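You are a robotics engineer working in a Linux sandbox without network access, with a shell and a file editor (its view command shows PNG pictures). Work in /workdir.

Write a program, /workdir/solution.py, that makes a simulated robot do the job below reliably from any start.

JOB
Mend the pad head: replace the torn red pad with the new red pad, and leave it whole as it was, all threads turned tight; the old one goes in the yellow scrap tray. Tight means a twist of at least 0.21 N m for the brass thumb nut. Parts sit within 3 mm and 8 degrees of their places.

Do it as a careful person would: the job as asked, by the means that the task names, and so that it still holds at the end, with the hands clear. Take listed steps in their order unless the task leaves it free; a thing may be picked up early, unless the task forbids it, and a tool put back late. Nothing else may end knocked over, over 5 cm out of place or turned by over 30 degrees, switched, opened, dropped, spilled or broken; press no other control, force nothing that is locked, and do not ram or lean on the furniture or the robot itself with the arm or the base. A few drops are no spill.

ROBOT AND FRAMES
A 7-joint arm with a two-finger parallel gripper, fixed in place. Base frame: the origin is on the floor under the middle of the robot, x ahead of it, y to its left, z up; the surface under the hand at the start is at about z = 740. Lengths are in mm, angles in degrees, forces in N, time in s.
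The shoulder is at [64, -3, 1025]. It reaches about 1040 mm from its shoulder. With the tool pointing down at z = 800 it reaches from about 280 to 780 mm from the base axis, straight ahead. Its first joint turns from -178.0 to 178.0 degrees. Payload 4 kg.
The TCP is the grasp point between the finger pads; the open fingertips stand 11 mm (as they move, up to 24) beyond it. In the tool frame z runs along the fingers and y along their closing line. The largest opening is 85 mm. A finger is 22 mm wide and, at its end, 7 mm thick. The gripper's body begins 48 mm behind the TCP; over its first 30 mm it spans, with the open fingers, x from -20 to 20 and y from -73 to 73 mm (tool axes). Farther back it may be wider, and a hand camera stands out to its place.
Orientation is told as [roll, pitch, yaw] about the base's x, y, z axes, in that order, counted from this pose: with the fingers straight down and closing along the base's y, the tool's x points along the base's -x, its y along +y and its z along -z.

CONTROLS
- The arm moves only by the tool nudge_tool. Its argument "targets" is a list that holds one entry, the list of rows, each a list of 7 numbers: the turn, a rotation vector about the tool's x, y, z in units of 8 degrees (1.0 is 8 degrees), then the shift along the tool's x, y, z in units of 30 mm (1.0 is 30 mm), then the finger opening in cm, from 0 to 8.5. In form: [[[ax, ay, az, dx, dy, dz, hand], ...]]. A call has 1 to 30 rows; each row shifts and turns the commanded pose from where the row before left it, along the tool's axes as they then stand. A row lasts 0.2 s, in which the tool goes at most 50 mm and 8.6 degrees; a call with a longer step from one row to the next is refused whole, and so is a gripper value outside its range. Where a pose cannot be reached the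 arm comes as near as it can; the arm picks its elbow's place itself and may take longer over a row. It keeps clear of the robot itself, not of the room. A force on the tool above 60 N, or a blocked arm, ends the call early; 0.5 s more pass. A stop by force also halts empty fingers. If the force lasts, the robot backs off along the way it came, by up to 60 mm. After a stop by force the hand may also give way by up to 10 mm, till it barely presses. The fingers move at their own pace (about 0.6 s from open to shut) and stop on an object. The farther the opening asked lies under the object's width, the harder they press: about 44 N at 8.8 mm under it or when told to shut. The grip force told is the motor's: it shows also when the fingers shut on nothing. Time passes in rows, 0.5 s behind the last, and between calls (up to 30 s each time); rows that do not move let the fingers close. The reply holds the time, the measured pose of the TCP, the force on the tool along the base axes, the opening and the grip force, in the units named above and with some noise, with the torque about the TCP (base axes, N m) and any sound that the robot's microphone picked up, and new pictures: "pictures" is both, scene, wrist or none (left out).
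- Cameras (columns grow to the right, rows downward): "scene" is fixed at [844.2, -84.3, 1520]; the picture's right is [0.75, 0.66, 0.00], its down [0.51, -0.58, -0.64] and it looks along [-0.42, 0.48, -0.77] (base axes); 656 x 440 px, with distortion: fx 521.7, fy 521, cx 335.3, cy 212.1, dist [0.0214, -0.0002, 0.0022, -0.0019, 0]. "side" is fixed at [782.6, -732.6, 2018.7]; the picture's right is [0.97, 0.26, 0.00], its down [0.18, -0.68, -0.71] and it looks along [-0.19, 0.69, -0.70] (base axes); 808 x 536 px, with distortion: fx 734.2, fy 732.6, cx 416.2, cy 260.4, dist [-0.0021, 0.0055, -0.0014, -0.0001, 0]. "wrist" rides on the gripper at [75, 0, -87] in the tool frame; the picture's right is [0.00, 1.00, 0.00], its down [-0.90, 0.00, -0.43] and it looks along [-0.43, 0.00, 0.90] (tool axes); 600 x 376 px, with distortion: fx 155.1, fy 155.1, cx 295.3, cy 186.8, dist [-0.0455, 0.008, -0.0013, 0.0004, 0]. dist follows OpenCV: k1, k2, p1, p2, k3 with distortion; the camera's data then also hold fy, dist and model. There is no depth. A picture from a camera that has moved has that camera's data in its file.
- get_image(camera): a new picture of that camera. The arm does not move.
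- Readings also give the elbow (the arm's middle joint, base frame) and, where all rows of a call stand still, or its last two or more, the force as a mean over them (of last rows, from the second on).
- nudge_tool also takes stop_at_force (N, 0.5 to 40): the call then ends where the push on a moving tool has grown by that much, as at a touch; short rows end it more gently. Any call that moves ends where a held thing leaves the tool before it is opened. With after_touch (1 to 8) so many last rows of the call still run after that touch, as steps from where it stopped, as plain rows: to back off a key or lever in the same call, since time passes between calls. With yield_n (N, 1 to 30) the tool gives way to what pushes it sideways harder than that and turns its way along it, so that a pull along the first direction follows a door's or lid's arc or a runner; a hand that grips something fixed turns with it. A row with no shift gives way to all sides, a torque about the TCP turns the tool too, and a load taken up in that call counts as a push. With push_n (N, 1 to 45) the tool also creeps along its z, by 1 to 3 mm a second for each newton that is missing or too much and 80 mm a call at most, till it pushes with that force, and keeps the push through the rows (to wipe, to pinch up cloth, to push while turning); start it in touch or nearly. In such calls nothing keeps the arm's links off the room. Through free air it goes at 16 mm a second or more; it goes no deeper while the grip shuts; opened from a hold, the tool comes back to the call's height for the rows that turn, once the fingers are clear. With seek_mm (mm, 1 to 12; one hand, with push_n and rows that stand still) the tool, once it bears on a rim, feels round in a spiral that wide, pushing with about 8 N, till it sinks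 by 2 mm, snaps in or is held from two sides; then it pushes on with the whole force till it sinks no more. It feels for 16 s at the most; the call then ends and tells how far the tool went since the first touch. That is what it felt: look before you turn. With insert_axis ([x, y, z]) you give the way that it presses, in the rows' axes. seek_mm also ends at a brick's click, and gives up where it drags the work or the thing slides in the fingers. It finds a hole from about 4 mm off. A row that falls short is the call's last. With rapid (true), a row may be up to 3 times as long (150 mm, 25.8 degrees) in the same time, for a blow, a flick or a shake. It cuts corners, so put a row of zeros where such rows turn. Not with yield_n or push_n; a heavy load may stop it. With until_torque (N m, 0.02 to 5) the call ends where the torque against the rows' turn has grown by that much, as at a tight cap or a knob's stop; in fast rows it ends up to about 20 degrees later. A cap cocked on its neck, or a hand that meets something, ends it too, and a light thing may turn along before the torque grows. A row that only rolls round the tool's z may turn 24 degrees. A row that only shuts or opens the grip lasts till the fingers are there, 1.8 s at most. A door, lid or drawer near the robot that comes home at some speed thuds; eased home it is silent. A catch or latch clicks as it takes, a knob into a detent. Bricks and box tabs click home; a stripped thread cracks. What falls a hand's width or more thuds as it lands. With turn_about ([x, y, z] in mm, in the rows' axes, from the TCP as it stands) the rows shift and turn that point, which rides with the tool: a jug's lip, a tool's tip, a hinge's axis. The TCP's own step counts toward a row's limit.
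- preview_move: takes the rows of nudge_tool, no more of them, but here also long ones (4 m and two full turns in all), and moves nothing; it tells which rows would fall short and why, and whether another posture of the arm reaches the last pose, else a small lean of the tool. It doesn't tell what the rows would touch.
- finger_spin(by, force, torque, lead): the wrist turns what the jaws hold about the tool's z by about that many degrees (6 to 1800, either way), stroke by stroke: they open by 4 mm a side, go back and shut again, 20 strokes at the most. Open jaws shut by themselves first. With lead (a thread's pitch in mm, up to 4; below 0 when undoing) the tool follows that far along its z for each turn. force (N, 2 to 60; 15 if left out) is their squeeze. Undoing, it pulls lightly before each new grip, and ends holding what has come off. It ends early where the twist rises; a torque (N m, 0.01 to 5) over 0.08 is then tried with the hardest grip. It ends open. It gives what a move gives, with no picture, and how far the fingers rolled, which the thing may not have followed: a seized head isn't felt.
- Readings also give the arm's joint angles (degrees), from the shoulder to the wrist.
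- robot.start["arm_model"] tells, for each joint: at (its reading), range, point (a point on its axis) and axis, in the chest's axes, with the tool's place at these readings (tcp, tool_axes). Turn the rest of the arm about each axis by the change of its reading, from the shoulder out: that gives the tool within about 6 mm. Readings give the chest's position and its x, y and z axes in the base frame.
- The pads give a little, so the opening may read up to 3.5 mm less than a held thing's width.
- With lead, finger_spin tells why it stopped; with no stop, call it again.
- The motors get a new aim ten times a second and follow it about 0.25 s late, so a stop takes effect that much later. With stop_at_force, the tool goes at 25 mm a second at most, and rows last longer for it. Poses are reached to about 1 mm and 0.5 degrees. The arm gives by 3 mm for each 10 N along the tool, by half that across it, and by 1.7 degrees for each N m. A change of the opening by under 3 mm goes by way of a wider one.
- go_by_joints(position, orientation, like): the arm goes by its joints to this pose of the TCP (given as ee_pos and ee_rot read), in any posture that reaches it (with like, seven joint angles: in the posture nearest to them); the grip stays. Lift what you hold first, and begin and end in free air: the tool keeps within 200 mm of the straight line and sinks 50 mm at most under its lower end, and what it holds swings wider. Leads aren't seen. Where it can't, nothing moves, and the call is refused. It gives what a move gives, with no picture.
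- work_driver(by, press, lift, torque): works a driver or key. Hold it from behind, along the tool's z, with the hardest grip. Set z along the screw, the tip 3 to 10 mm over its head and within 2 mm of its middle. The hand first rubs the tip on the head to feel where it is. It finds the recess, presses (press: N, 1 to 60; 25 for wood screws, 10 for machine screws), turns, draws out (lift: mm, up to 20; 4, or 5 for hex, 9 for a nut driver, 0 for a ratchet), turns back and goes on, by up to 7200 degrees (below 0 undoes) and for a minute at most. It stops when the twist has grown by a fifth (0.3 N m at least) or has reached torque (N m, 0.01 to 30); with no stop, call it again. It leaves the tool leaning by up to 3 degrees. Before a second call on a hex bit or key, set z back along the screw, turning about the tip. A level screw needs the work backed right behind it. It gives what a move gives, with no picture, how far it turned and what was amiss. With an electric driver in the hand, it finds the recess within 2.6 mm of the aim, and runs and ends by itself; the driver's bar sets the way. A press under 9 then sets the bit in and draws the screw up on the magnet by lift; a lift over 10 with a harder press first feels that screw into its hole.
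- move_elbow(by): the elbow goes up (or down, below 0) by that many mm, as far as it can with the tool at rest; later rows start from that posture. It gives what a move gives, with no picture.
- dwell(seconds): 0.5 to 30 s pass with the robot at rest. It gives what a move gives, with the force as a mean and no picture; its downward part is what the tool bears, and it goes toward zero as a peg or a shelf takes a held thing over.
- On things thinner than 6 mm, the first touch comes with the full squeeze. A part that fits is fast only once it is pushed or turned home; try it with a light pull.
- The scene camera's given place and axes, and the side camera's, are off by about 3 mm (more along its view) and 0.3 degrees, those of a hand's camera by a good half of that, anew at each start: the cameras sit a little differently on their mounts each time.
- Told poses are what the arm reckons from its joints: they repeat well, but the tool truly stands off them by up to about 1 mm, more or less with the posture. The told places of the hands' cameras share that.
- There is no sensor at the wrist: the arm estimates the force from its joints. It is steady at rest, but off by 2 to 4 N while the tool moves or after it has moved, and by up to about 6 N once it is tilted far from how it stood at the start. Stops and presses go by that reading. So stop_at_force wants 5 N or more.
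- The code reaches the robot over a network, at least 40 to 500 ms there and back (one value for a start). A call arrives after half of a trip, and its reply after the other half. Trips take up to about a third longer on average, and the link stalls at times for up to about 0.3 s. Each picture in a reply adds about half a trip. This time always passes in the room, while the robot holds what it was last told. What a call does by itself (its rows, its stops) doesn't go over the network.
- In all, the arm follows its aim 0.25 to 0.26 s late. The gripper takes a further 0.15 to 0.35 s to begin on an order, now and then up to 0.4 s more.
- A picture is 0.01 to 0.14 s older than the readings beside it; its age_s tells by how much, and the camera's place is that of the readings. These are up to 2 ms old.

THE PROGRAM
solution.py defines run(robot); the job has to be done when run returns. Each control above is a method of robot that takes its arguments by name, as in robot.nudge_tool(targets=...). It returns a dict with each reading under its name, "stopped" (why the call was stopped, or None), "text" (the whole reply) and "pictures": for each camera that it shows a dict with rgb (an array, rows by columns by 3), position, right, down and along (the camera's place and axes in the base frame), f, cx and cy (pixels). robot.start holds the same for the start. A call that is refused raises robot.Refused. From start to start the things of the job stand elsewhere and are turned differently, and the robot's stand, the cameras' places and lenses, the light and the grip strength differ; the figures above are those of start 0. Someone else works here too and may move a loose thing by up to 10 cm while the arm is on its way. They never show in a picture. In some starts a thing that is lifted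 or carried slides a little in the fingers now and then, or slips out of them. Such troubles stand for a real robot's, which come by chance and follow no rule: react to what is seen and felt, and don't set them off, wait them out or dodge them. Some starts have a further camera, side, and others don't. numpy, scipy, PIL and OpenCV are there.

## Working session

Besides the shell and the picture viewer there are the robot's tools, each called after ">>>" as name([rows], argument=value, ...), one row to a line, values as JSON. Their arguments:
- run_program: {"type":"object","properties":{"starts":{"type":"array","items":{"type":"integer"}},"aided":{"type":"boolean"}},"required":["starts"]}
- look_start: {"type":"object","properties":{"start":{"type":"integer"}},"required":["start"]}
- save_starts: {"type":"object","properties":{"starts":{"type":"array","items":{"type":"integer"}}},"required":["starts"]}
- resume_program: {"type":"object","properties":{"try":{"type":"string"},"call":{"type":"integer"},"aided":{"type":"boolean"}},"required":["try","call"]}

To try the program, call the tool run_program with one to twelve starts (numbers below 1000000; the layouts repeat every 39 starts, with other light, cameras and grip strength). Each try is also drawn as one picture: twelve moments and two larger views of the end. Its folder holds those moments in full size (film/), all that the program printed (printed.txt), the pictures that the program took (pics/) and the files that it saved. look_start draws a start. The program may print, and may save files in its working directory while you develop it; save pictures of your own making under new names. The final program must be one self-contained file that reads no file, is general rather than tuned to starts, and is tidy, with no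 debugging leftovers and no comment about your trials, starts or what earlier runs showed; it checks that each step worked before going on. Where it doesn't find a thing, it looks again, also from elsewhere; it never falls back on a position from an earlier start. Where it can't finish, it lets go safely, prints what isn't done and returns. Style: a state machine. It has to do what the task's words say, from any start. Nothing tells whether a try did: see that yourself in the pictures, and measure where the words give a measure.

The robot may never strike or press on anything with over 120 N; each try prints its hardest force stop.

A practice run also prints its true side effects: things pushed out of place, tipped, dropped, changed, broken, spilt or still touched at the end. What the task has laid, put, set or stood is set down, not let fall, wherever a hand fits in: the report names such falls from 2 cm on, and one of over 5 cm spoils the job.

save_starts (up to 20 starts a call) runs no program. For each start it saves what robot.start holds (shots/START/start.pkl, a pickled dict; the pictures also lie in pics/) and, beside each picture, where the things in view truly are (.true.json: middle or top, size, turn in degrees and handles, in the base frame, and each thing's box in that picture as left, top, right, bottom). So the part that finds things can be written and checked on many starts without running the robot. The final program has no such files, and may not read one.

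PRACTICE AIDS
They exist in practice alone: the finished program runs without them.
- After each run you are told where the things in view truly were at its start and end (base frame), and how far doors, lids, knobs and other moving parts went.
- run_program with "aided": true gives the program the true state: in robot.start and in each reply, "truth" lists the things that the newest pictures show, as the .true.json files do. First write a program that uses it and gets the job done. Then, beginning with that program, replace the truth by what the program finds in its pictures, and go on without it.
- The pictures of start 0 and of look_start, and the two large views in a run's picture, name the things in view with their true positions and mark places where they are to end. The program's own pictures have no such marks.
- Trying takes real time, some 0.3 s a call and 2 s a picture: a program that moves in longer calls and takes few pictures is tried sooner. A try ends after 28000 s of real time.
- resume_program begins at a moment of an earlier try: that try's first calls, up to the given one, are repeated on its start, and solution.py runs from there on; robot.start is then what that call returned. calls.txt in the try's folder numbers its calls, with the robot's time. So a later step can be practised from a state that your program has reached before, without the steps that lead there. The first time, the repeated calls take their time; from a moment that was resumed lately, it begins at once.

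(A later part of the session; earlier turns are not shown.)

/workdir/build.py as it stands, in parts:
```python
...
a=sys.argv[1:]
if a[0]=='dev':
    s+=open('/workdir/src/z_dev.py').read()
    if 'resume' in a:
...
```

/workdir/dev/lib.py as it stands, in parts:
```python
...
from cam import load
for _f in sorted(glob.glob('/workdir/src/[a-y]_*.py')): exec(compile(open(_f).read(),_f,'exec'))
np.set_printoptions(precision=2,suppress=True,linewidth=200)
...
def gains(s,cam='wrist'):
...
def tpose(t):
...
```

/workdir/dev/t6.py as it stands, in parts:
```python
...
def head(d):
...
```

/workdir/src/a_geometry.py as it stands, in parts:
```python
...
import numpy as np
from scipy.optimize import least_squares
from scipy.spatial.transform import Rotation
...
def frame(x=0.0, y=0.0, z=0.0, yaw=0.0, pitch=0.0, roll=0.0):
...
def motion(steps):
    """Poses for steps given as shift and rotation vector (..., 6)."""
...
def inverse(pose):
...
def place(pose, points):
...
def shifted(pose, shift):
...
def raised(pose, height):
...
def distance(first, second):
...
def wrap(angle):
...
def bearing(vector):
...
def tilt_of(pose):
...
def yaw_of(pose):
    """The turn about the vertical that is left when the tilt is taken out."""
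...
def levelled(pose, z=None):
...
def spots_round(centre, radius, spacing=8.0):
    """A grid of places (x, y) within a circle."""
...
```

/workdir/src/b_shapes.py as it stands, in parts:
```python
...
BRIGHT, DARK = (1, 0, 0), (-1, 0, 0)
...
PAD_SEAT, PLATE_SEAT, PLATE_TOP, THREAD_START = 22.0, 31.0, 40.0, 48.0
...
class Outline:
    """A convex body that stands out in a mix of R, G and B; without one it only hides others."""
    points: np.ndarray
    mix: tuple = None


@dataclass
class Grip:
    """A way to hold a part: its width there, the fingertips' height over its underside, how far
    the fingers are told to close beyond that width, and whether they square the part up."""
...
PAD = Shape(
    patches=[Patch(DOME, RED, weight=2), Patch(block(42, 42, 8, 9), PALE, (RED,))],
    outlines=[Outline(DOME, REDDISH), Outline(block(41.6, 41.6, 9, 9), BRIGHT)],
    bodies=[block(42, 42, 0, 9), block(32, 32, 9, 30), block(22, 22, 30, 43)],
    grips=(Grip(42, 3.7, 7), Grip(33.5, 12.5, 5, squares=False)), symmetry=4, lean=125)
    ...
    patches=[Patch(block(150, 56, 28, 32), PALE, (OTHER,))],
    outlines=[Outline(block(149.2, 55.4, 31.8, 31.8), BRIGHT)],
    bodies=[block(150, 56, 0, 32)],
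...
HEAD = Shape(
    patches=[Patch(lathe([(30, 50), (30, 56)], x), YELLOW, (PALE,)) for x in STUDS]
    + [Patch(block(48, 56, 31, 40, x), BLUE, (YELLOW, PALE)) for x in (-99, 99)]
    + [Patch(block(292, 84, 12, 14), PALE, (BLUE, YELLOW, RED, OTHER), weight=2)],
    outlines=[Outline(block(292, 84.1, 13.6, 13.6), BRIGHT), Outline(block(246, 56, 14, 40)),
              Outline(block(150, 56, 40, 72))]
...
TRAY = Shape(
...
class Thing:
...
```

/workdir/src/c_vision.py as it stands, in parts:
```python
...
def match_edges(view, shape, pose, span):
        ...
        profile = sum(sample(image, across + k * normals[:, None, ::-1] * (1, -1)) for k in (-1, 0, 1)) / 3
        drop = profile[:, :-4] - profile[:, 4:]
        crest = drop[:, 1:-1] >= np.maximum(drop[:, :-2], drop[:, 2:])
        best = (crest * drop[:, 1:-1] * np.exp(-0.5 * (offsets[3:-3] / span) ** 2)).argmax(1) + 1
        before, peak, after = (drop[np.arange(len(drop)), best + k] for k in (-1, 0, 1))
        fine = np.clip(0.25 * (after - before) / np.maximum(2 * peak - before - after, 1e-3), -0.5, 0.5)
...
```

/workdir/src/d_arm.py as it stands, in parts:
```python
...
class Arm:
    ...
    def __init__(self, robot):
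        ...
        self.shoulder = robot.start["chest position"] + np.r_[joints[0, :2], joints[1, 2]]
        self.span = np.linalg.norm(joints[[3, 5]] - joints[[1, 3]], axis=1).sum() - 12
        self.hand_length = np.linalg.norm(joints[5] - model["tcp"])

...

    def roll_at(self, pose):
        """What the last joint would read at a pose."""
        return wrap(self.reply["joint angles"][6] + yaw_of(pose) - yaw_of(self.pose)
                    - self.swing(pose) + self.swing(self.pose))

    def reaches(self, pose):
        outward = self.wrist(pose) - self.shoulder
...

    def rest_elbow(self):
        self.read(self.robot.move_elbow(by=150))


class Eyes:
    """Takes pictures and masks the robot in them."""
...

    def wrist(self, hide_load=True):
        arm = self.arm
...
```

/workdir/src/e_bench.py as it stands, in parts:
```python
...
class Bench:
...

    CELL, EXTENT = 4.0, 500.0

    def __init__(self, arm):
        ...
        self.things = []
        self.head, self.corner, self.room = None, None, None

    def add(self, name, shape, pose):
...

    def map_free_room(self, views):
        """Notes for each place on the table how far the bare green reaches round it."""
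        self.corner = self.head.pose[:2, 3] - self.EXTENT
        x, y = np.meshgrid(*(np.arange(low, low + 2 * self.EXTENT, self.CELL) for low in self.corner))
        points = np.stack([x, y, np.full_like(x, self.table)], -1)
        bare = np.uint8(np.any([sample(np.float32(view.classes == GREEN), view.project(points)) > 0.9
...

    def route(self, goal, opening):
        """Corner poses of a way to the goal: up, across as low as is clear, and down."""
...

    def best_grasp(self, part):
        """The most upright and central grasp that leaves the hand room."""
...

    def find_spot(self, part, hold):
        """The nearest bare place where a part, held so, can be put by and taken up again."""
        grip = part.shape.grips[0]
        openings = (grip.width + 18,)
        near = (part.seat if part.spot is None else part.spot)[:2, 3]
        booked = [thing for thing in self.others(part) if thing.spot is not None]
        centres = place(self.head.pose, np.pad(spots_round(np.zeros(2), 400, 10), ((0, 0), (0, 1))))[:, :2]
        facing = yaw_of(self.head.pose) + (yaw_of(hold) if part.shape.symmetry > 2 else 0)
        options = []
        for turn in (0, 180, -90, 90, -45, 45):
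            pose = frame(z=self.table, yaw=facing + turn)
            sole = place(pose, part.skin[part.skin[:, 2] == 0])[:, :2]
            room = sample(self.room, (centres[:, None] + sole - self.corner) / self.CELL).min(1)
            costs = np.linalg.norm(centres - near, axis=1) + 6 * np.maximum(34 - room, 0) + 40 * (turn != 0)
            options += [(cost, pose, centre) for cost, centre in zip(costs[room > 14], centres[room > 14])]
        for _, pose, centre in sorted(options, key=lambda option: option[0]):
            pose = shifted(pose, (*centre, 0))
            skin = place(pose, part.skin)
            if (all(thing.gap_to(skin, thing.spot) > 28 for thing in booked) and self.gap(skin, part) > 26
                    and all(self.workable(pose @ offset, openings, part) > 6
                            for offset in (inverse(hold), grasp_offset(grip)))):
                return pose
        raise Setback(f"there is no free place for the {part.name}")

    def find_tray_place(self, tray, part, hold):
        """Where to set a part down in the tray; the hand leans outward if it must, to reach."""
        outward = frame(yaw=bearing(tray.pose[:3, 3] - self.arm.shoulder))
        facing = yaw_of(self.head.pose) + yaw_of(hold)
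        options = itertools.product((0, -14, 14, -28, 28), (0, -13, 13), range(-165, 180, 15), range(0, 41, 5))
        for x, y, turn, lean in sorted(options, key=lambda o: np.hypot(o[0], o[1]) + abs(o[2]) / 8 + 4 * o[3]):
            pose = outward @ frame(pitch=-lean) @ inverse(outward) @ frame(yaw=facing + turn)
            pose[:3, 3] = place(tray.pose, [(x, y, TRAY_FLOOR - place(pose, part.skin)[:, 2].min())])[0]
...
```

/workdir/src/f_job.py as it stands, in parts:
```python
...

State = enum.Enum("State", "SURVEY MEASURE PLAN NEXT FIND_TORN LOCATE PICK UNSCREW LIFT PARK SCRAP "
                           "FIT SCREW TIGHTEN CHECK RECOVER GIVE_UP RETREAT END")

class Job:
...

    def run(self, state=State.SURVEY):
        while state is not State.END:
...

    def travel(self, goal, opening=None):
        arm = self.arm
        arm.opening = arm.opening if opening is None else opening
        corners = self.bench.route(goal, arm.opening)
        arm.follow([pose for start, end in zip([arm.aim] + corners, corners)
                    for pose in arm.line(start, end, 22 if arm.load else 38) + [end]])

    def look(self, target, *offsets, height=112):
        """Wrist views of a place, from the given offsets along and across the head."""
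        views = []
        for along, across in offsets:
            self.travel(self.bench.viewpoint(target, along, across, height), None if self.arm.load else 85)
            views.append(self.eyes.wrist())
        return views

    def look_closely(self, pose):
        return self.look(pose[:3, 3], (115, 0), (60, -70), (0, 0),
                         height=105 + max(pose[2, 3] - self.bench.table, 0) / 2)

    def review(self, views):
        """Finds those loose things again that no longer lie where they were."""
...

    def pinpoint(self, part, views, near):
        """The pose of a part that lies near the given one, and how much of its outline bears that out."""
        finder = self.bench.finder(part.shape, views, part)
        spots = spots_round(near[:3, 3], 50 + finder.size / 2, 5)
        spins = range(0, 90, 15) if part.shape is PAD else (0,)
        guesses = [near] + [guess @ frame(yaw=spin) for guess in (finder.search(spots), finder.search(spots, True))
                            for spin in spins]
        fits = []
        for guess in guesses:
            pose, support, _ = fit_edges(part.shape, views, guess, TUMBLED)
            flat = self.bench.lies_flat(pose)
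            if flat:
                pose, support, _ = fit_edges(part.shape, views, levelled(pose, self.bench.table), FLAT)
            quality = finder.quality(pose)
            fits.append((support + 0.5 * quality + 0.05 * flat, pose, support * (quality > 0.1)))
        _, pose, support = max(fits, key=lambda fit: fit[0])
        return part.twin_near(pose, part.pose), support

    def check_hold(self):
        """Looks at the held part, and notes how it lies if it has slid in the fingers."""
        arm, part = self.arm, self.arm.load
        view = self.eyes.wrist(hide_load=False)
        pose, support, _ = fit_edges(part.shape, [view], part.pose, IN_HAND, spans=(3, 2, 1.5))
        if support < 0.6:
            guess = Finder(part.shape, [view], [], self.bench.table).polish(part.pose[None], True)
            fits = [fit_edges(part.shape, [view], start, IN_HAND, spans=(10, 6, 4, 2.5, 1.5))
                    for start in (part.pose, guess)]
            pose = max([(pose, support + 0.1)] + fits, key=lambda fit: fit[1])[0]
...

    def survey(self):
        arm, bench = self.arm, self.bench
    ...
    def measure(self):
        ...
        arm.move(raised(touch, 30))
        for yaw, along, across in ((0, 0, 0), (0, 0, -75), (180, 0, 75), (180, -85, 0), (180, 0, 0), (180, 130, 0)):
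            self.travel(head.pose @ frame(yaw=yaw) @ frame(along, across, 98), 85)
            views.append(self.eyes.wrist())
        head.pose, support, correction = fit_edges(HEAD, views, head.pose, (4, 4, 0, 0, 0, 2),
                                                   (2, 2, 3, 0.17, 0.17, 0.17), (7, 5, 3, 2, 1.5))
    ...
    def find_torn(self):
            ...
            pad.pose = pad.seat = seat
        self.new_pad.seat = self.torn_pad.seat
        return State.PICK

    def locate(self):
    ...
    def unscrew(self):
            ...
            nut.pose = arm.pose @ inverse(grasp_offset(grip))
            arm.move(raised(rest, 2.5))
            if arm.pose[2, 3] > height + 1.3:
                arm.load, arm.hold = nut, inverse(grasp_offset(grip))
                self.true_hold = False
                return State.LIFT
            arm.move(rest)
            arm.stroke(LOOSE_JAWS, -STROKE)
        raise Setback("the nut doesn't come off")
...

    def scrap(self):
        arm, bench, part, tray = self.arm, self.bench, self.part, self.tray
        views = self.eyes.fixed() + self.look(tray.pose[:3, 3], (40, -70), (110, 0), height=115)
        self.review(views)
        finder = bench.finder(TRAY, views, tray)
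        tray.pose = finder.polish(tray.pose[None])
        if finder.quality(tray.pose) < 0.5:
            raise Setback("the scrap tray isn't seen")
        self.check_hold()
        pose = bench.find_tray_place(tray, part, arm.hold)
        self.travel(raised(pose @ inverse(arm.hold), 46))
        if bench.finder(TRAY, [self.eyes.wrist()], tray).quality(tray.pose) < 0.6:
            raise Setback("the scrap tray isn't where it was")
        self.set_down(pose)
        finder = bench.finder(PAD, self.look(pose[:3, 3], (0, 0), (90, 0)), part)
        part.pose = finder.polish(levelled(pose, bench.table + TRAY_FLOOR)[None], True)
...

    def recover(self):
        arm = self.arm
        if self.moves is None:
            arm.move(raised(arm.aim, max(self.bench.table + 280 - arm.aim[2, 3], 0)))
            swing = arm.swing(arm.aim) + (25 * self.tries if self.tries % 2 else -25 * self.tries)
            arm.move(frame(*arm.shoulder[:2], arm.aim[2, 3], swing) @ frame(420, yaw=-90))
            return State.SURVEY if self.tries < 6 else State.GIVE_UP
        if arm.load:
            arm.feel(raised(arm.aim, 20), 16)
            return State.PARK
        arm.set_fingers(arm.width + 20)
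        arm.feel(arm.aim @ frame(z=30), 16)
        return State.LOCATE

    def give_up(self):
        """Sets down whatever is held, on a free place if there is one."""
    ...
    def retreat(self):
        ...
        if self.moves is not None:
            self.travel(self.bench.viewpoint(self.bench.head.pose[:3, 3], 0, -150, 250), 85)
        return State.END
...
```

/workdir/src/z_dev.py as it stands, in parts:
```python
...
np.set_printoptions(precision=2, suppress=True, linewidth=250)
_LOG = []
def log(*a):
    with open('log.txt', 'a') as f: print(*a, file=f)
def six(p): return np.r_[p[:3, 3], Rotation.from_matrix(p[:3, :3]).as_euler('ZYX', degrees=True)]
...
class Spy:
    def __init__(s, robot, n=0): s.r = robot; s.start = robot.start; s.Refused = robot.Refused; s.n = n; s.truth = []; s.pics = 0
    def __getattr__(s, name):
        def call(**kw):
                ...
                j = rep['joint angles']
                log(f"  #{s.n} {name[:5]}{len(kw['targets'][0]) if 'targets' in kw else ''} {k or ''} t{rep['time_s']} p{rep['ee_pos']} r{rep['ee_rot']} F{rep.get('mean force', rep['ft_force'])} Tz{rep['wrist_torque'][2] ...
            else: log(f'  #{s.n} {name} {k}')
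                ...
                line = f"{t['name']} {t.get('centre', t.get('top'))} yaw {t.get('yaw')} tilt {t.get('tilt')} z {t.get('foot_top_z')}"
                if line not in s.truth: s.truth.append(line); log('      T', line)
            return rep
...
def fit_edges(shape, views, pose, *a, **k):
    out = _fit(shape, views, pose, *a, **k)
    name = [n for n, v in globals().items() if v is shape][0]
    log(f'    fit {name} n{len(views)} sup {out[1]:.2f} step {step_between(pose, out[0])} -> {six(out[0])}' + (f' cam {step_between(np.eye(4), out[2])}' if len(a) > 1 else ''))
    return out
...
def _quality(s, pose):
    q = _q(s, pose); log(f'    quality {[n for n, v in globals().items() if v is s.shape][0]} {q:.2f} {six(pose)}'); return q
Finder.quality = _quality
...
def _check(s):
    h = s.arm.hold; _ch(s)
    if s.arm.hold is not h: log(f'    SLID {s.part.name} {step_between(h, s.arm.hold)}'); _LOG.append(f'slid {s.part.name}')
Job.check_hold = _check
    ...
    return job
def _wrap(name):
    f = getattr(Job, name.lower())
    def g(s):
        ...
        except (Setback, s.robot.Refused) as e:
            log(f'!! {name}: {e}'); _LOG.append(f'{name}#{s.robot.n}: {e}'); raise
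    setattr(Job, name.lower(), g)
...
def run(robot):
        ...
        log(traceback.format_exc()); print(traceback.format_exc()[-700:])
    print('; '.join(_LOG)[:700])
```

```bash
cd /workdir; P=runs/009_start12/pics; python3 dev/mont.py pics/z.jpg 1.6 2 60 540 0 376 $P/066_wrist.png $P/069_wrist.png $P/072_wrist.png $P/008_wrist.png; cat $P/066_wrist.json | head -c 600; head -c 700 runs/009_start12/calls.txt
```

```text
{"position": [491.7, 355.7, 950.8], "right": [0.7089, 0.7053, 0.0051], "down": [0.6345, -0.641, 0.4319], "along": [0.3079, -0.3029, -0.902], "f": 155.1, "cx": 295.3, "cy": 186.8, "fy": 155.1, "dist": [-0.0455, 0.008, -0.0013, 0.0004, 0], "model": "radial", "age_s": 0.051}1 0.9 s nudge_tool
2 1.4 s get_image
3 1.8 s get_image
4 8.6 s nudge_tool
5 9.6 s nudge_tool
6 13.5 s nudge_tool
7 14.5 s nudge_tool
8 21.4 s nudge_tool
9 22.4 s nudge_tool
10 25.5 s nudge_tool
11 26.5 s nudge_tool
12 29.5 s nudge_tool
13 30.7 s nudge_tool
14 33.4 s nudge_tool
15 34.4 s nudge_tool
16 35.5 s nudge_tool
17 38.9 s nudge_tool
18 39.9 s nudge_tool
19 42.3 s nudge_tool
20 43.2 s nudge_tool
21 50.2 s nudge_tool
22 51.2 s nudge_tool
23 52.2 s nudge_tool
24 54.7 s nudge_tool
25 55.7 s nudge_tool
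26 58.3 s nudge_tool
27 59.2 s nudge_tool
28 62.0 s nudge_tool
29 63.0 s nudge_tool
30 70.8 s nudge_tool
31 71.8 s nudge_tool
32 72.9 s nudge_tool
33 74.9 s nudge_tool
34 75.9 s nudge_tool
35
```

View /workdir/pics/z.jpg

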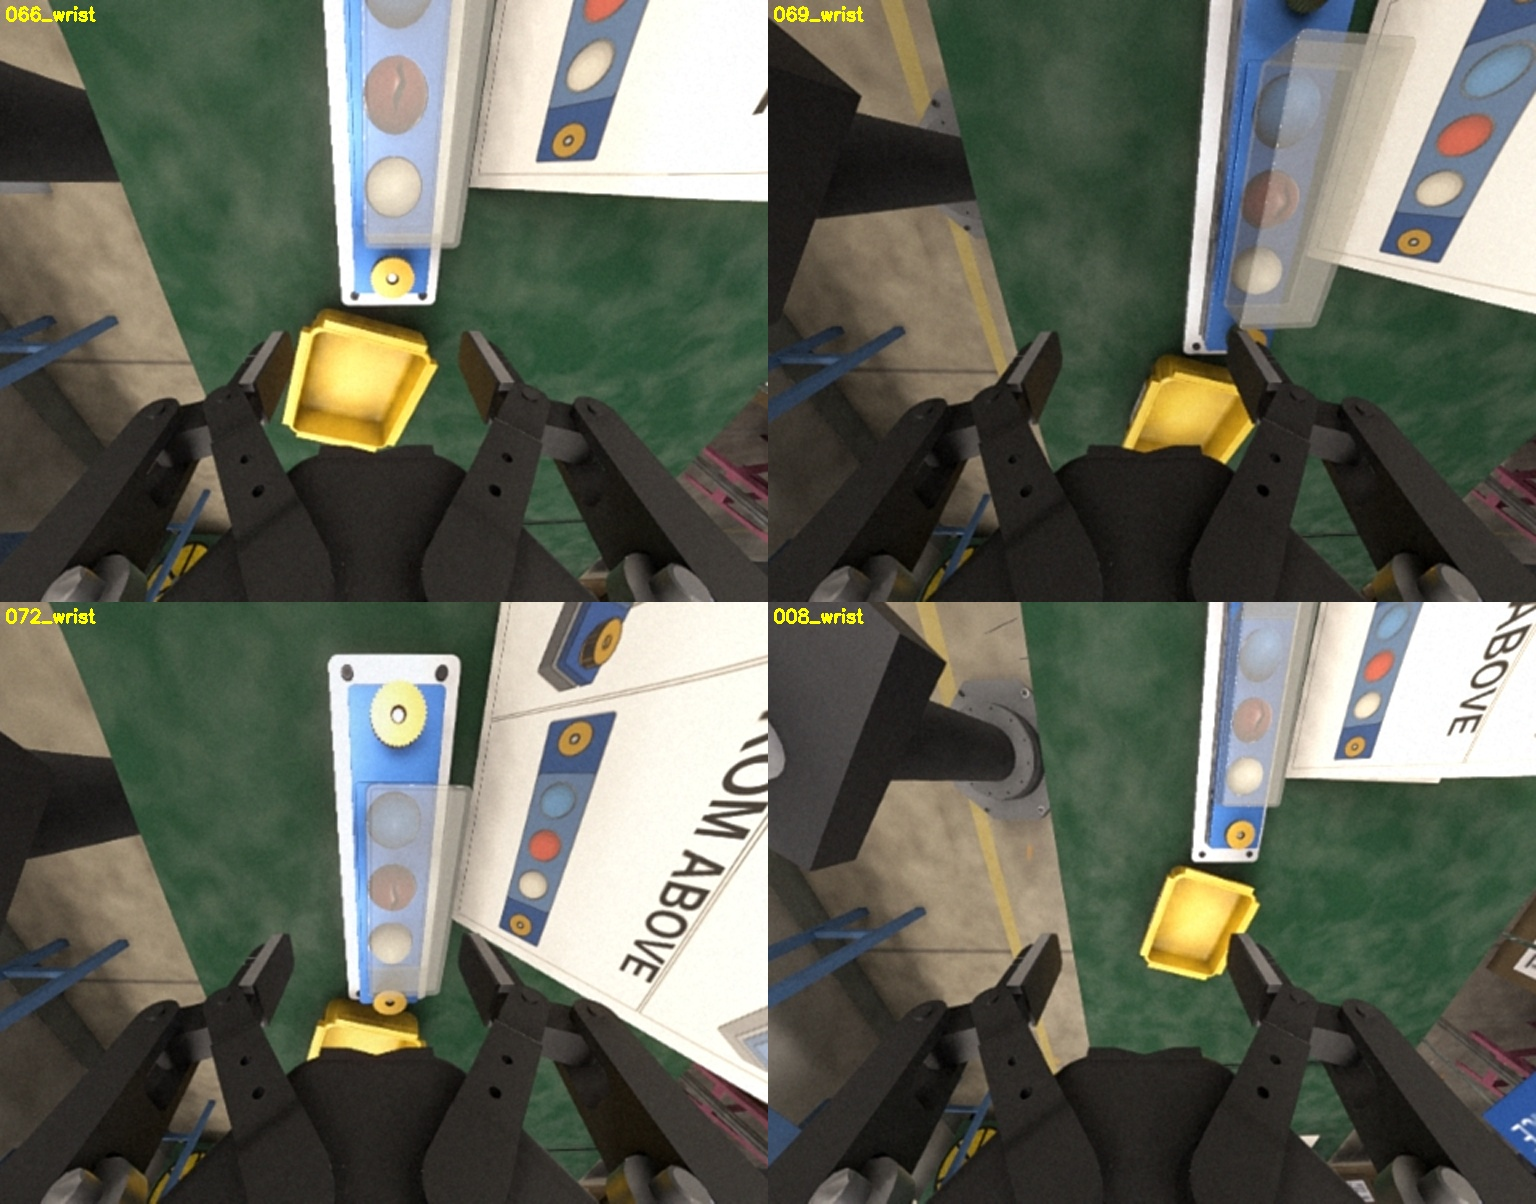

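```bash
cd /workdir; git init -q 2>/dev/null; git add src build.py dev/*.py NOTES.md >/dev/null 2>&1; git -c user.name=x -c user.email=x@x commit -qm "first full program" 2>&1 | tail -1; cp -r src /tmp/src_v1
python3 - <<'E'
import re
def sub(f,a,b,n=1):
    s=open(f).read(); assert s.count(a)>=1,(f,a); open(f,'w').write(s.replace(a,b) if n==0 else s.replace(a,b,n))
def between(f,a,b,new):
    s=open(f).read(); i=s.index(a); j=s.index(b,i); open(f,'w').write(s[:i]+new+s[j:])
B,C,D,E,F=['src/'+x for x in ('b_shapes.py','c_vision.py','d_arm.py','e_bench.py','f_job.py')]
# shapes / vision
sub(B,'''    """A convex body that stands out in a mix of R, G and B; without one it only hides others."""
    points: np.ndarray
    mix: tuple = None
''','''    """A convex body that stands out in a mix of R, G and B; without one it only hides others.

    A sheer body may be lighter or darker than what is round it.
    """
    points: np.ndarray
    mix: tuple = None
    sheer: bool = False
''')
sub(B,'31.8, 31.8), BRIGHT)]','31.8, 31.8), BRIGHT, sheer=True)]')
sub(C,'''        drop = profile[:, :-4] - profile[:, 4:]
''','''        drop = profile[:, :-4] - profile[:, 4:]
        if outline.sheer:
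            drop = np.where(profile[:, :-4] > 150, np.abs(drop), drop)
''')
# arm
between(D,'    def roll_at','    def reaches','''    def roll_at(self, pose):
        """What the last joint reads at a pose with the elbow up; near its ends, on its present side."""
        roll, reading = wrap(180 + yaw_of(pose) - self.swing(pose)), self.reply["joint angles"][6]
        return roll if abs(roll - reading) < 305 else reading + wrap(roll - reading)

''')
sub(D,'''

    def rest_elbow(self):
        self.read(self.robot.move_elbow(by=150))
''','\n')
# bench
sub(E,'CELL, EXTENT = 4.0, 500.0','CELL, EXTENT = 4.0, 1100.0\n    LOOSE_HEIGHT, HEADROOM = 41.0, 7.0')
sub(E,'''        self.head, self.corner, self.room = None, None, None
''','''        self.head = None
        self.corner = arm.shoulder[:2] - self.EXTENT
        self.room = np.zeros((int(2 * self.EXTENT / self.CELL),) * 2, np.float32)
''')
sub(E,'''        self.corner = self.head.pose[:2, 3] - self.EXTENT
        x, y = np.meshgrid(*(np.arange(low, low + 2 * self.EXTENT, self.CELL) for low in self.corner))
''','''        x, y = np.meshgrid(*(low + self.CELL * np.arange(len(self.room)) for low in self.corner))
''')
sub(E,'''    def map_free_room(''','''    def cells(self, points):
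        return (points[..., :2] - self.corner) / self.CELL

    def map_free_room(''')
between(E,'    def route(','    def best_grasp','''    def relief(self):
        """For each place on the table, the height of what stands on it or close by."""
        tops = np.zeros_like(self.room)
        bodies = [place(thing.pose, body) for thing in self.others() for body in thing.shape.bodies]
        for body in sorted(bodies, key=lambda body: body[:, 2].max()):
            hull = cv2.convexHull(np.int32(self.cells(body).round()))
            cv2.fillConvexPoly(tops, hull, float(body[:, 2].max() - self.table))
        return cv2.dilate(tops, cv2.getStructuringElement(cv2.MORPH_ELLIPSE, (5, 5)))

    def route(self, goal):
        """Poses along a way to the goal, straight or bowed, that stays low but clear of all things,
        of loose ones wherever they are, and keeps a load over the bare table where it can."""
        arm, relief = self.arm, self.relief()
        load = place(arm.hold, arm.load.skin) if arm.load else np.empty((0, 3))
        skin = np.vstack([hand_skin(round(arm.opening)), load])
        stride = 20 if arm.load else 30
        length = distance(arm.aim, goal) + 1
        aside = frame(yaw=bearing((goal - arm.aim)[:3, 3]))[:3, 1]
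        options = []
        for bow in (0, 35, -35, 70, -70, 110, -110):
            poses = np.array([arm.aim] + arm.line(arm.aim, goal, stride * length / (length + 2 * abs(bow))))
            poses[:, :3, 3] += np.outer(bow * np.sin(np.linspace(0, np.pi, len(poses))), aside)
            points = place(poses, skin)
            tops = np.maximum(sample(relief, self.cells(points)), self.LOOSE_HEIGHT)
            lifts = np.maximum(self.table + tops + self.HEADROOM - points[..., 2], 0).max(1)
            poses[:, 2, 3] = maximum_filter1d(poses[:, 2, 3] + lifts, 3)
            corners = [arm.aim, poses[0], *poses, poses[-1], goal, goal]
            steps = np.diff(np.array(corners)[:, :3, 3], axis=0)
            cost = np.linalg.norm(steps * (1, 1, 3), axis=1).sum() - 500 * np.mean(list(map(arm.reaches, poses))) * 10
            if arm.load:
                under = self.cells(place(poses, load))
                cost += 60 * ((sample(relief, under) > 0) | (sample(self.room, under) < 15)).any(1).sum()
            options.append((cost, corners))
        corners = min(options, key=lambda option: option[0])[1]
        return [pose for start, end in zip(corners, corners[1:]) for pose in arm.line(start, end, 1.3 * stride)]

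    def viewpoint(self, target, height, along, across, yaw=0):
        """A pose to look from, drawn toward the robot till it is clear and within reach."""
        pose = frame(*target[:2], self.table + height, yaw_of(self.head.pose) + yaw) @ frame(along, across)
        for _ in range(40):
            if self.arm.reaches(raised(pose, 15)) and self.hand_gap(pose, self.arm.opening) > 12:
                break
            outward = (pose[:3, 3] - self.arm.shoulder) * (1, 1, 0)
            radius = np.linalg.norm(outward)
            pose = shifted(pose, outward / radius * (-10 if radius > 420 else 10) + (0, 0, 3))
        return pose

''')
sub(E,'- 500 * np.mean(list(map(arm.reaches, poses))) * 10','\n            cost += 500 * sum(not arm.reaches(pose) for pose in poses)')
sub(E,'axis=1).sum() \n','axis=1).sum()\n')
sub('src/a_geometry.py','from scipy.optimize','from scipy.ndimage import maximum_filter1d\nfrom scipy.optimize')
between(E,'    def find_spot(','    def find_tray_place','''    def find_spot(self, part, hold):
        """The nearest bare place where a part, held so, can be put by and taken up again.

        A part that is held very much aslant is set on its edge, from where it rights itself.
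        """
        grip = part.shape.grips[0]
        openings = (grip.width + 18,)
        near = (part.pose if part.spot is None else part.spot)[:2, 3]
        booked = [thing for thing in self.others(part) if thing.spot is not None]
        centres = place(self.head.pose, np.pad(spots_round(np.zeros(2), 400, 10), ((0, 0), (0, 1))))[:, :2]
        facing = yaw_of(self.head.pose) + (yaw_of(hold) if part.shape.symmetry > 2 else 0)
        slant = frame(yaw=bearing(inverse(hold)[:3, 2]))
        lean = slant @ frame(pitch=-np.clip(tilt_of(hold) - 30, 0, 25)) @ inverse(slant)
        lean = raised(lean, -place(lean, part.skin)[:, 2].min())
        options = []
        for turn in (0, 180, -90, 90, -45, 45):
            pose = frame(z=self.table, yaw=facing + turn)
            sole = place(pose, part.skin[part.skin[:, 2] == 0])[:, :2]
            room = sample(self.room, self.cells(centres[:, None] + sole)).min(1)
            costs = np.linalg.norm(centres - near, axis=1) + 6 * np.maximum(34 - room, 0) + 40 * (turn != 0)
            options += [(cost, pose, centre) for cost, centre in zip(costs[room > 14], centres[room > 14])]
        for _, pose, centre in sorted(options, key=lambda option: option[0]):
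            pose = shifted(pose, (*centre, 0))
            skin = place(pose, part.skin)
            if (all(thing.gap_to(skin, thing.spot) > 28 for thing in booked) and self.gap(skin, part) > 26
                    and all(self.workable(pose @ offset, openings, part) > 6
                            for offset in (lean @ inverse(hold), grasp_offset(grip)))):
                return pose @ lean
        raise Setback(f"there is no free place for the {part.name}")

''')
# job
between(F,'    def travel(','    def review','''    def travel(self, goal, opening=None):
        self.arm.opening = opening or self.arm.opening
        self.arm.follow(self.bench.route(goal))

    def look(self, target, *offsets, height=112):
        """Wrist views of a place; each offset is along and across the hand, and its turn from the head's."""
        if not self.arm.load:
            self.arm.opening = 85
        views = []
        for offset in offsets:
            self.travel(self.bench.viewpoint(target, height, *offset))
            views.append(self.eyes.wrist())
        return views

    def look_closely(self, pose):
        return self.look(pose[:3, 3], (10, 0, -80), (115, 0), (60, -70), (0, 0),
                         height=105 + np.clip(pose[2, 3] - self.bench.table, 0, 50) / 2)

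''')
sub(F,'''        for yaw, along, across in ((0, 0, 0), (0, 0, -75), (180, 0, 75), (180, -85, 0), (180, 0, 0), (180, 130, 0)):
            self.travel(head.pose @ frame(yaw=yaw) @ frame(along, across, 98), 85)
            views.append(self.eyes.wrist())
''','''        views += self.look(head.pose[:3, 3], (0, 0), (0, -75),
                           (0, 75, 180), (-85, 0, 180), (0, 0, 180), (130, 0, 180), height=98)
''')
sub(F,'viewpoint(self.bench.head.pose[:3, 3], 0, -150, 250)','viewpoint(self.bench.head.pose[:3, 3], 250, 0, -150)')
sub(F,'''            arm.move(raised(rest, 2.5))
            if arm.pose[2, 3] > height + 1.3:
                arm.load, arm.hold = nut, inverse(grasp_offset(grip))
                self.true_hold = False
                return State.LIFT
            arm.move(rest)
''','''            if nut.pose[2, 3] > self.bench.table + THREAD_START - 2:
                arm.move(raised(rest, 3))
                if arm.pose[2, 3] > height + 1.4:
                    arm.load, arm.hold = nut, inverse(grasp_offset(grip))
                    self.true_hold = False
                    return State.LIFT
                arm.move(rest)
''')
between(F,'    def scrap(','        self.set_down(pose)','''    def scrap(self):
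        """Sets the torn pad down in the tray, after a last look at the tray from right above."""
        arm, bench, part, tray = self.arm, self.bench, self.part, self.tray
        self.review([self.eyes.wrist()] + self.eyes.fixed())
        for _ in range(3):
            self.travel(raised(bench.find_tray_place(tray, part, arm.hold) @ inverse(arm.hold), 44))
            if bench.finder(TRAY, [self.eyes.wrist()], tray).quality(tray.pose) > 0.7:
                break
            self.locate_tray()
        else:
            raise Setback("the scrap tray isn't where it was")
        self.check_hold()
        pose = bench.find_tray_place(tray, part, arm.hold)
        arm.move(raised(pose @ inverse(arm.hold), 44))
''')
sub(F,'''    def pinpoint(''','''    def locate_tray(self):
        tray = self.tray
        views = self.eyes.fixed() + self.look(tray.pose[:3, 3], (40, -70), (110, 0))
        self.review(views)
        finder = self.bench.finder(TRAY, views, tray)
        tray.pose = finder.polish(tray.pose[None])
        if finder.quality(tray.pose) < 0.5:
            raise Setback("the scrap tray isn't seen")

    def pinpoint(''')
sub(F,'''        self.new_pad.seat = self.torn_pad.seat
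''','''        self.new_pad.seat = self.torn_pad.seat
        self.locate_tray()
''')
between(F,'    def recover(','    def give_up','''    def recover(self):
        """Backs off; then puts a held part by, looks for a lost one, or surveys from another side."""
        arm, bench = self.arm, self.bench
        if not arm.load:
            arm.set_fingers(arm.width + 20)
        arm.feel(arm.aim @ frame(z=np.clip(bench.table + 110 - arm.aim[2, 3], 0, 30)), 16)
        if self.moves is not None:
            return State.PARK if arm.load else State.LOCATE
        swing = bearing(self.eyes.middle(bench.table) - arm.shoulder) + 8 * self.tries * (-1) ** self.tries
        self.travel(frame(*arm.shoulder[:2], bench.table + 300, swing) @ frame(420, yaw=-90))
        return State.SURVEY if self.tries < 5 else State.GIVE_UP

''')
sub(D,'''    def wrist(self, hide_load''','''    def middle(self, height):
        """The place at that height which the scene camera looks at."""
        position, along = (np.array(self.arm.robot.start["pictures"]["scene"][k]) for k in ("position", "along"))
        return position + along * (height - position[2]) / along[2]

    def wrist(self, hide_load''')
E
cat > /tmp/t.py <<'E'
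exec(open('/workdir/dev/lib.py').read())
class R: pass
for i in range(39):
    r=R(); r.start=load(i)[0]; a=Arm(r); e=Eyes(a)
    print(i,np.round(r.start['joint angles']).astype(int).tolist(),round(a.roll_at(a.pose)),e.middle(740).round()[:2],end=' | ' if i%2==0 else '\n')
print(r.start['arm_model']['range']); print(type(load(0)[1]), str(load(0)[1])[:300])
E
python3 /tmp/t.py
```

```text
bash: line 73: git: command not found
0 [52, 17, 0, 81, 0, 83, 128] 127 [414. 402.] | 1 [-22, 33, -52, 85, 26, 75, 148] 171 [742. 286.]
2 [22, 16, -16, 80, 4, 84, 142] 146 [633. 329.] | 3 [14, 35, -27, 72, 16, 76, 139] 151 [519. 334.]
4 [38, 18, -3, 78, 1, 83, 139] 140 [660. 416.] | 5 [70, 17, 2, 78, -1, 85, 112] 112 [411. 351.]
6 [83, 20, -2, 84, 0, 76, 96] 96 [432. 445.] | 7 [48, 22, -3, 83, 1, 76, 128] 129 [594. 234.]
8 [34, 14, -9, 83, 2, 83, 136] 138 [610. 601.] | 9 [-33, 25, -65, 89, 22, 81, 147] 169 [541. 563.]
10 [-141, -42, -85, 87, -42, 95, -128] -172 [682. 199.] | 11 [60, 15, 4, 80, -1, 85, 124] 123 [504. 506.]
12 [72, 17, 0, 93, 0, 70, 107] 107 [408. 480.] | 13 [-5, 30, -42, 78, 20, 79, 143] 160 [732. 323.]
14 [72, 15, 0, 83, 0, 82, 108] 107 [341. 602.] | 15 [58, 17, 0, 96, 0, 67, 122] 121 [446. 507.]
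16 [49, 24, -6, 81, 3, 75, 124] 126 [484. 532.] | 17 [-40, 25, -64, 91, 23, 78, 154] 176 [419. 444.]
18 [56, 21, -2, 86, 1, 73, 122] 122 [432. 648.] | 19 [72, 20, -4, 88, 2, 72, 103] 104 [422. 405.]
20 [22, 15, -20, 84, 5, 82, 138] 143 [501. 507.] | 21 [-40, 24, -63, 90, 22, 80, 155] 176 [823. 255.]
22 [54, 16, -2, 88, 0, 76, 125] 125 [592. 519.] | 23 [-33, 25, -69, 82, 23, 89, 145] 168 [476. 370.]
24 [33, 26, -8, 72, 4, 82, 139] 142 [691. 309.] | 25 [82, 19, 4, 80, -1, 81, 102] 100 [420. 465.]
26 [-4, 20, -44, 82, 14, 84, 140] 153 [646. 514.] | 27 [92, 19, 0, 88, 0, 73, 88] 88 [617. 419.]
28 [56, 16, -2, 86, 1, 78, 121] 122 [493. 470.] | 29 [59, 15, 2, 81, 0, 84, 123] 123 [483. 404.]
30 [21, 15, -21, 82, 5, 84, 138] 143 [705. 362.] | 31 [75, 16, -4, 89, 1, 74, 102] 102 [456. 538.]
32 [58, 17, 0, 90, 0, 72, 122] 122 [509. 500.] | 33 [48, 22, -4, 86, 2, 73, 128] 129 [659. 393.]
34 [65, 20, 0, 92, 0, 68, 115] 115 [454. 374.] | 35 [32, 15, -11, 85, 3, 81, 137] 140 [516. 348.]
36 [35, 26, -5, 73, 2, 80, 140] 142 [460. 264.] | 37 [-28, 31, -64, 84, 28, 83, 144] 169 [592. 260.]
38 [95, 23, -3, 86, 2, 71, 81] 82 [390. 482.] | [[-175.0, 175.0], [-126.0, 126.0], [-175.0, 175.0], [2.0, 145.0], [-175.0, 175.0], [-117.0, 117.0], [-175.0, 175.0]]
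<class 'dict'> {'blue printing pad': {'name': 'blue printing pad', 'centre': [433.0, 501.0, 783.0], 'size': [42.0, 42.0, 43.0], 'yaw': -45.0, 'tilt': 0, 'foot_top_z': [762.0, 805.0], 'box': [368, 167, 386, 183]}, 'new red pad': {'name': 'new red pad', 'centre': [312.0, 651.0, 761.0], 'size': [42.0, 42.0, 43.0], 'y
```

```bash
cd /workdir; cat > dev/ed.py <<'E'
def sub(f,a,b,n=1):
    s=open(f).read(); assert s.count(a)>=1,(f,a); open(f,'w').write(s.replace(a,b) if n==0 else s.replace(a,b,n))
def between(f,a,b,new):
    s=open(f).read(); i=s.index(a); j=s.index(b,i); open(f,'w').write(s[:i]+new+s[j:])
A,B,C,D,E,F,Z=['/workdir/src/'+x for x in ('a_geometry.py','b_shapes.py','c_vision.py','d_arm.py','e_bench.py','f_job.py','z_dev.py')]
E
python3 - <<'E'
exec(open('/workdir/dev/ed.py').read())
sub(F,'"SURVEY MEASURE PLAN NEXT FIND_TORN LOCATE PICK UNSCREW LIFT PARK SCRAP "\n                           "FIT','"POSTURE SURVEY MEASURE PLAN NEXT FIND_TORN LOCATE PICK UNSCREW LIFT PARK "\n                           "SCRAP FIT')
sub(F,'state=State.SURVEY','state=State.POSTURE')
sub(F,'''    def survey(self):''','''    def posture(self):
        """Brings an arm that stands with its shoulder turned backward into its usual posture."""
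        arm = self.arm
        if arm.reply["joint angles"][1] < 0:
            swing = arm.swing(arm.pose)
            pose = frame(*arm.shoulder[:2], self.bench.table + 380, swing) @ frame(360, yaw=-90)
            arm.move(shifted(arm.aim, (pose - arm.aim)[:3, 3]))
            arm.read(self.robot.go_by_joints(position=pose[:3, 3].tolist(), orientation=[0, 0, yaw_of(pose)],
                                             like=[swing, 10, 0, 80, 0, 90, 90]))
            arm.aim = arm.pose
        return State.SURVEY

    def survey(self):''')
between(F,'    def pinpoint(','    def check_hold','''    def pinpoint(self, part, views, near):
        """The pose of a part that lies near the given one, and how much of its outline bears that out."""
        bench = self.bench
        finder = bench.finder(part.shape, views, part)
        pivot = frame(z=part.height / 2)

        def fitted(guess):
            pose, support, _ = fit_edges(part.shape, views, guess, TUMBLED)
            flat = bench.lies_flat(pose)
            if flat:
                pose, support, _ = fit_edges(part.shape, views, levelled(pose, bench.table), FLAT, spans=(3, 1.5))
            quality = finder.quality(pose)
            return support + 0.5 * quality + 0.05 * flat, pose, support * (quality > 0.1)

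        spots = spots_round(near[:3, 3], 50 + finder.size / 2, 5)
        spins = range(0, 90, 22) if part.shape is PAD else (0,)
        guesses = [near, part.seat] + [guess @ frame(yaw=spin) for spin in spins
                                       for guess in (finder.search(spots), finder.search(spots, True))]
        fits = [fitted(guess) for guess in guesses]
        for _ in range(16):
            _, pose, support = max(fits, key=lambda fit: fit[0])
            if support > 0.9:
                break
            fits.append(fitted(pose @ pivot @ motion(finder.random.normal(size=6) * TUMBLED) @ inverse(pivot)))
        return part.twin_near(pose, part.pose), support

''')
sub(F,'''        guesses = [near, part.seat] + [guess @ frame(yaw=spin) for spin in spins
                                       for guess in (finder.search(spots), finder.search(spots, True))]
''','''        found = [finder.search(spots, tumbled) for tumbled in (False, True, True)]
        guesses = [near, part.seat] + [guess @ frame(yaw=spin) for guess in found for spin in spins]
''')
# dev: quieter logs, dataset of pinpoints
sub(Z,'''    out = _fit(shape, views, pose, *a, **k)
''','''    out = _fit(shape, views, pose, *a, **k)
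    if _QUIET: return out
''')
sub(Z,'''    q = _q(s, pose); log(''','''    if _QUIET: return _q(s, pose)
    q = _q(s, pose); log(''')
sub(Z,"_LOG = []\n","_LOG = []\n_QUIET = []\n")
sub(Z,"j7 {j[6]} {ex}","j7 {j[6]} e{rep['elbow'][2]:.0f} {ex}")
sub(Z,"                if line not in s.truth","                s.last = rep['truth']\n                if line not in s.truth")
sub(Z,"s.pics = 0","s.last = []")
sub(Z,'''def _wrap(name):''','''_vi = View.__init__
def _view_init(s, picture, gains): _vi(s, picture, gains); s.source = ({k: v for k, v in picture.items()}, gains)
View.__init__ = _view_init
def _pack(v): return dict(picture=v.source[0], gains=v.source[1], camera=v.camera, hidden=v.hidden)
_pp = Job.pinpoint
def _pinpoint(s, part, views, near):
    _QUIET.append(1); t = time.process_time()
    try: pose, support = _pp(s, part, views, near)
    finally: _QUIET.clear()
    log(f'    pinpoint {part.name} sup {support:.2f} {six(pose)} tilt {tilt_of(pose):.0f} cpu {time.process_time() - t:.1f}')
    with open(f'pin{s.robot.n:04d}.pkl', 'wb') as fh:
        fh.write(zlib.compress(pickle.dumps(dict(views=[_pack(v) for v in views], near=near, state=_dump(s, 'LOCATE'), truth=s.robot.last, pose=pose, support=support)), 1))
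    return pose, support
Job.pinpoint = _pinpoint
def _wrap(name):''')
sub(Z,"; _LOG.append(f'slid {s.part.name}')","")
sub(Z,"_LOG.append(f'{name}#{s.robot.n}: {e}')","_LOG.append(f'{name}#{s.robot.n}')")
sub(Z,"print('; '.join(_LOG)[:700])","print(' '.join(_LOG)[:300])")
E
cat > dev/drop.py <<'E'
# dev only: let parts go at random while they are carried
_follow = Arm.follow
_RNG = []
def _dropping(s, poses, **k):
    if not _RNG: _RNG.append(np.random.default_rng(int(abs(s.pose[0, 3]) * 10) + DROP_SEED))
    r = _RNG[0]
    if s.load and len(poses) > 8 and not k and r.random() < DROP_P:
        n = r.integers(1, len(poses) - 2)
        _follow(s, poses[:n]); lost, s.load = s.load, None; keep = s.opening; s.opening = s.width + 16
        _follow(s, poses[n:n + 4]); s.opening = keep; lost.pose = s.pose @ s.hold
        raise Setback(f"the {lost.name} was DROPPED")
    return _follow(s, poses, **k)
Arm.follow = _dropping
DROP_P, DROP_SEED = 0.4, 0
E
cat > dev/plan_test.py <<'E'
exec(open('/workdir/dev/lib.py').read())
class R: pass
for i in map(int,sys.argv[1:]) if sys.argv[1:] else range(39):
    r=R(); r.start,T=load(i); r.Refused=KeyError; j=Job(r); a,b=j.arm,j.bench; t0=time.time()
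    notes=[]; tops={}
    def go(goal,opening=None,tag=''):
        a.opening=opening or a.opening
        way=b.route(goal)
        far=max(np.linalg.norm(a.wrist(p)-a.shoulder) for p in way)
        if far>a.span+3: notes.append(f'{tag}:far{far:.0f}')
        g=min(b.gap(place(p,hand_skin(round(a.opening)))) for p in way[1::2])
        if g<3: notes.append(f'{tag}:gap{g:.0f}')
        if a.load: tops[tag]=(round(max((p@a.hold)[2,3] for p in way)-740),len(way))
        a.aim=a.pose=goal; a.reply=dict(a.reply); a.reply['joint angles']=[0]*6+[a.roll_at(goal)]
    def look(t,*offs,height=112,tag='look'):
        for o in offs:
            v=b.viewpoint(t,height,*o); d=distance(v,frame(*t[:2],740+height,yaw_of(b.head.pose)+(o[2] if len(o)>2 else 0))@frame(*o[:2]))
            if d>45: notes.append(f'{tag}{o}:{d:.0f}')
            go(v,85,tag)
    b.head=b.add('h',HEAD,levelled(tpose(T['clamp plate']),740)); c=b.head.pose[:3,3]
    look(c,(-220,-100),(130,-100),height=230,tag='sv'); notes.clear()
    if 'scrap tray' not in T or 'new red pad' not in T: print(i,'truth lacks'); continue
    j.tray=b.add('t',TRAY,tpose(T['scrap tray']))
    if 'leaflet' in T: b.add('l',LEAFLET,tpose(T['leaflet'])@frame(y=-93))
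    j.new_pad=b.add('new pad',PAD,tpose(T['new red pad']))
    b.map_free_room([View(p,j.eyes.gains[n]) for n,p in r.start['pictures'].items()])
    look(c,(130,0),(-85,0),tag='m'); look(c,(0,0),(0,-75),(0,75,180),(-85,0,180),(0,0,180),(130,0,180),height=98,tag='m')
    try:
        j.plan(); j.new_pad.seat=j.torn_pad.seat=j.torn_pad.pose=j.pads[1].seat; j.pads[1].pose=b.head.pose@frame(-48,0,22)
        for part,dest in j.moves:
            tag=part.name.split()[-1][:3]+dest.name[0]
            if part is j.new_pad: look(part.pose[:3,3],(10,0,-80),(115,0),(60,-70),(0,0),height=105,tag='np')
            g=b.best_grasp(part); p=part.pose@g.offset
            if tilt_of(p)>1 or abs(g.offset[0,3])>1: notes.append(f'{tag}:tilt{tilt_of(p):.0f}')
            go(p@frame(z=part.height-g.grip.tips+14),g.opening,tag)
            a.load,a.hold,a.opening=part,inverse(g.offset),g.grip.width-5; a.aim=raised(p,part.shape.entry+14)
            to={'PARK':lambda:b.find_spot(part,a.hold),'SCRAP':lambda:b.find_tray_place(j.tray,part,a.hold),'FIT':lambda:part.seat}[dest.name]()
            if tilt_of(to)>1: notes.append(f'{tag}:lean{tilt_of(to):.0f}')
            if dest.name=='FIT' and part.shape.symmetry>2: a.hold=inverse(a.aim)@part.twin_near(a.aim@a.hold,a.aim)
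            go(raised(to@inverse(a.hold),44),None,tag); part.pose=to; a.load=None
            if dest.name=='PARK': part.spot=to
    except Setback as e: notes.append(str(e))
    print(i,' '.join(f'{k}{v[0]}/{v[1]}' for k,v in tops.items()),notes,f'{time.time()-t0:.0f}s',flush=True)
E
python3 dev/plan_test.py 0 1 12
```

```text
0 truth lacks
1 covP72/25 nutP60/14 plaP72/11 padS72/20 padF72/19 plaF75/11 nutF84/16 covF84/25 [] 4s
12 truth lacks
```

```bash
cd /workdir; cat dev/cam.py | sed -n '/def load/,/^def /p' | head -14; python3 - <<'E'
exec(open('/workdir/dev/ed.py').read())
sub('dev/plan_test.py',"""    if 'scrap tray' not in T or 'new red pad' not in T: print(i,'truth lacks'); continue
    j.tray=b.add('t',TRAY,tpose(T['scrap tray']))
""","""    V=[View(p,j.eyes.gains[n]) for n,p in r.start['pictures'].items()]
    tr=T.get('scrap tray') or T.get('yellow scrap tray')
    j.tray=b.add('t',TRAY,tpose(tr) if tr else b.finder(TRAY,V).search(spots_round(c,500)))
    if 'new red pad' not in T: print(i,'truth lacks'); continue
""")
E
(python3 dev/plan_test.py $(seq 0 2 38) > /tmp/a.txt 2>&1 &  python3 dev/plan_test.py $(seq 1 2 37) > /tmp/b.txt 2>&1; wait); cat /tmp/a.txt /tmp/b.txt | sort -n | sed 's#/[0-9]*##g'
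```

```text
def load(i):
    s=pickle.load(open(f'/workdir/shots/{i}/start.pkl','rb')); t={}
    for f in glob.glob(f'/workdir/shots/{i}/pics/*.true.json'):
        for th in json.load(open(f))['things']: t[th['name']]=th
    return s,t
0 covP72 nutP60 plaP72 padS73 padF72 plaF75 nutF84 covF84 ['padS:lean20'] 6s
1 covP72 nutP60 plaP72 padS72 padF72 plaF75 nutF84 covF84 [] 5s
2 covP72 nutP60 plaP72 ["the hand can't get into the tray"] 7s
3 covP72 nutP60 plaP72 padS75 padF72 plaF75 nutF84 covF84 ['padS:lean25', 'padF:tilt10'] 9s
4 covP72 nutP60 plaP72 padS75 padF72 plaF75 nutF84 covF84 ['padS:lean25'] 5s
5 covP72 nutP60 plaP72 padS74 padF72 plaF75 nutF84 covF84 ['padS:lean25'] 6s
6 covP72 nutP60 plaP72 padS72 padF66 plaF75 nutF84 covF84 [] 3s
7 covP72 nutP60 plaP72 padS72 padF72 plaF75 nutF84 covF84 ['padS:lean25'] 9s
8 covP72 nutP60 plaP72 ["the hand can't get into the tray"] 6s
9 covP72 nutP60 plaP72 ["the hand can't get into the tray"] 9s
10 covP72 nutP60 plaP72 padS72 padF72 plaF75 nutF84 covF84 [] 3s
11 covP72 nutP60 plaP72 padS72 padF66 plaF75 nutF84 covF84 [] 3s
12 covP72 nutP60 plaP72 padS72 padF72 plaF75 nutF84 covF84 [] 4s
13 covP72 nutP60 plaP72 padS75 padF72 plaF75 nutF84 covF84 ['padS:lean25'] 5s
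14 covP72 nutP60 plaP72 padS72 padF72 plaF75 nutF84 covF84 ['padF:tilt10'] 3s
15 covP72 nutP60 plaP72 padS72 padF72 plaF75 nutF84 covF84 [] 3s
16 covP72 nutP60 plaP72 padS75 padF72 plaF75 nutF84 covF84 ['padS:lean30'] 10s
17 covP72 nutP60 plaP72 padS72 padF72 plaF75 nutF84 covF84 [] 4s
18 covP72 nutP60 plaP72 padS73 padF72 plaF75 nutF84 covF84 ['padS:lean25'] 6s
19 covP72 nutP60 plaP72 padS74 padF72 plaF75 nutF84 covF84 ['padS:lean20'] 6s
20 covP72 nutP60 plaP72 padS72 padF72 plaF75 nutF84 covF84 ['np(10, 0, -80):63', 'np(0, 0):73', 'padF:tilt10'] 4s
21 covP72 nutP60 plaP72 padS74 padF73 plaF75 nutF84 covF84 ['padS:lean20', 'np(0, 0):52', 'padF:tilt10'] 7s
22 covP72 nutP60 plaP72 padS74 padF72 plaF75 nutF84 covF84 ['padS:lean20', 'np(0, 0):52', 'padF:tilt10'] 6s
23 covP72 nutP60 plaP72 padS72 padF72 plaF75 nutF84 covF84 [] 3s
24 covP72 nutP60 plaP72 padS72 padF72 plaF75 nutF84 covF84 [] 4s
25 covP72 nutP60 plaP72 ["the hand can't get into the tray"] 9s
26 covP72 nutP60 plaP72 padS75 padF72 plaF75 nutF84 covF84 ['padS:lean25'] 4s
27 covP72 nutP60 plaP72 padS74 padF72 plaF75 nutF84 covF84 ['padS:lean20'] 8s
28 covP72 nutP60 plaP72 ["the hand can't get into the tray"] 9s
29 covP72 nutP60 plaP72 padS72 padF72 plaF75 nutF84 covF84 ['padS:lean25'] 7s
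30 covP72 nutP60 plaP72 padS56 padF66 plaF75 nutF84 covF84 [] 5s
31 covP72 nutP60 plaP72 ["the hand can't get into the tray"] 9s
32 covP72 nutP60 plaP72 ["the hand can't get into the tray"] 8s
33 covP72 nutP60 plaP72 ["the hand can't get into the tray"] 12s
34 covP72 nutP60 plaP72 padS72 padF72 plaF75 nutF84 covF84 [] 5s
35 covP72 nutP60 plaP72 padS72 padF72 plaF75 nutF84 covF84 [] 5s
36 covP72 nutP60 plaP72 padS72 padF72 plaF75 nutF84 covF84 [] 8s
37 covP72 nutP60 plaP72 ["the hand can't get into the tray"] 7s
38 covP72 nutP60 plaP72 padS72 padF72 plaF75 nutF84 covF84 [] 3s
```

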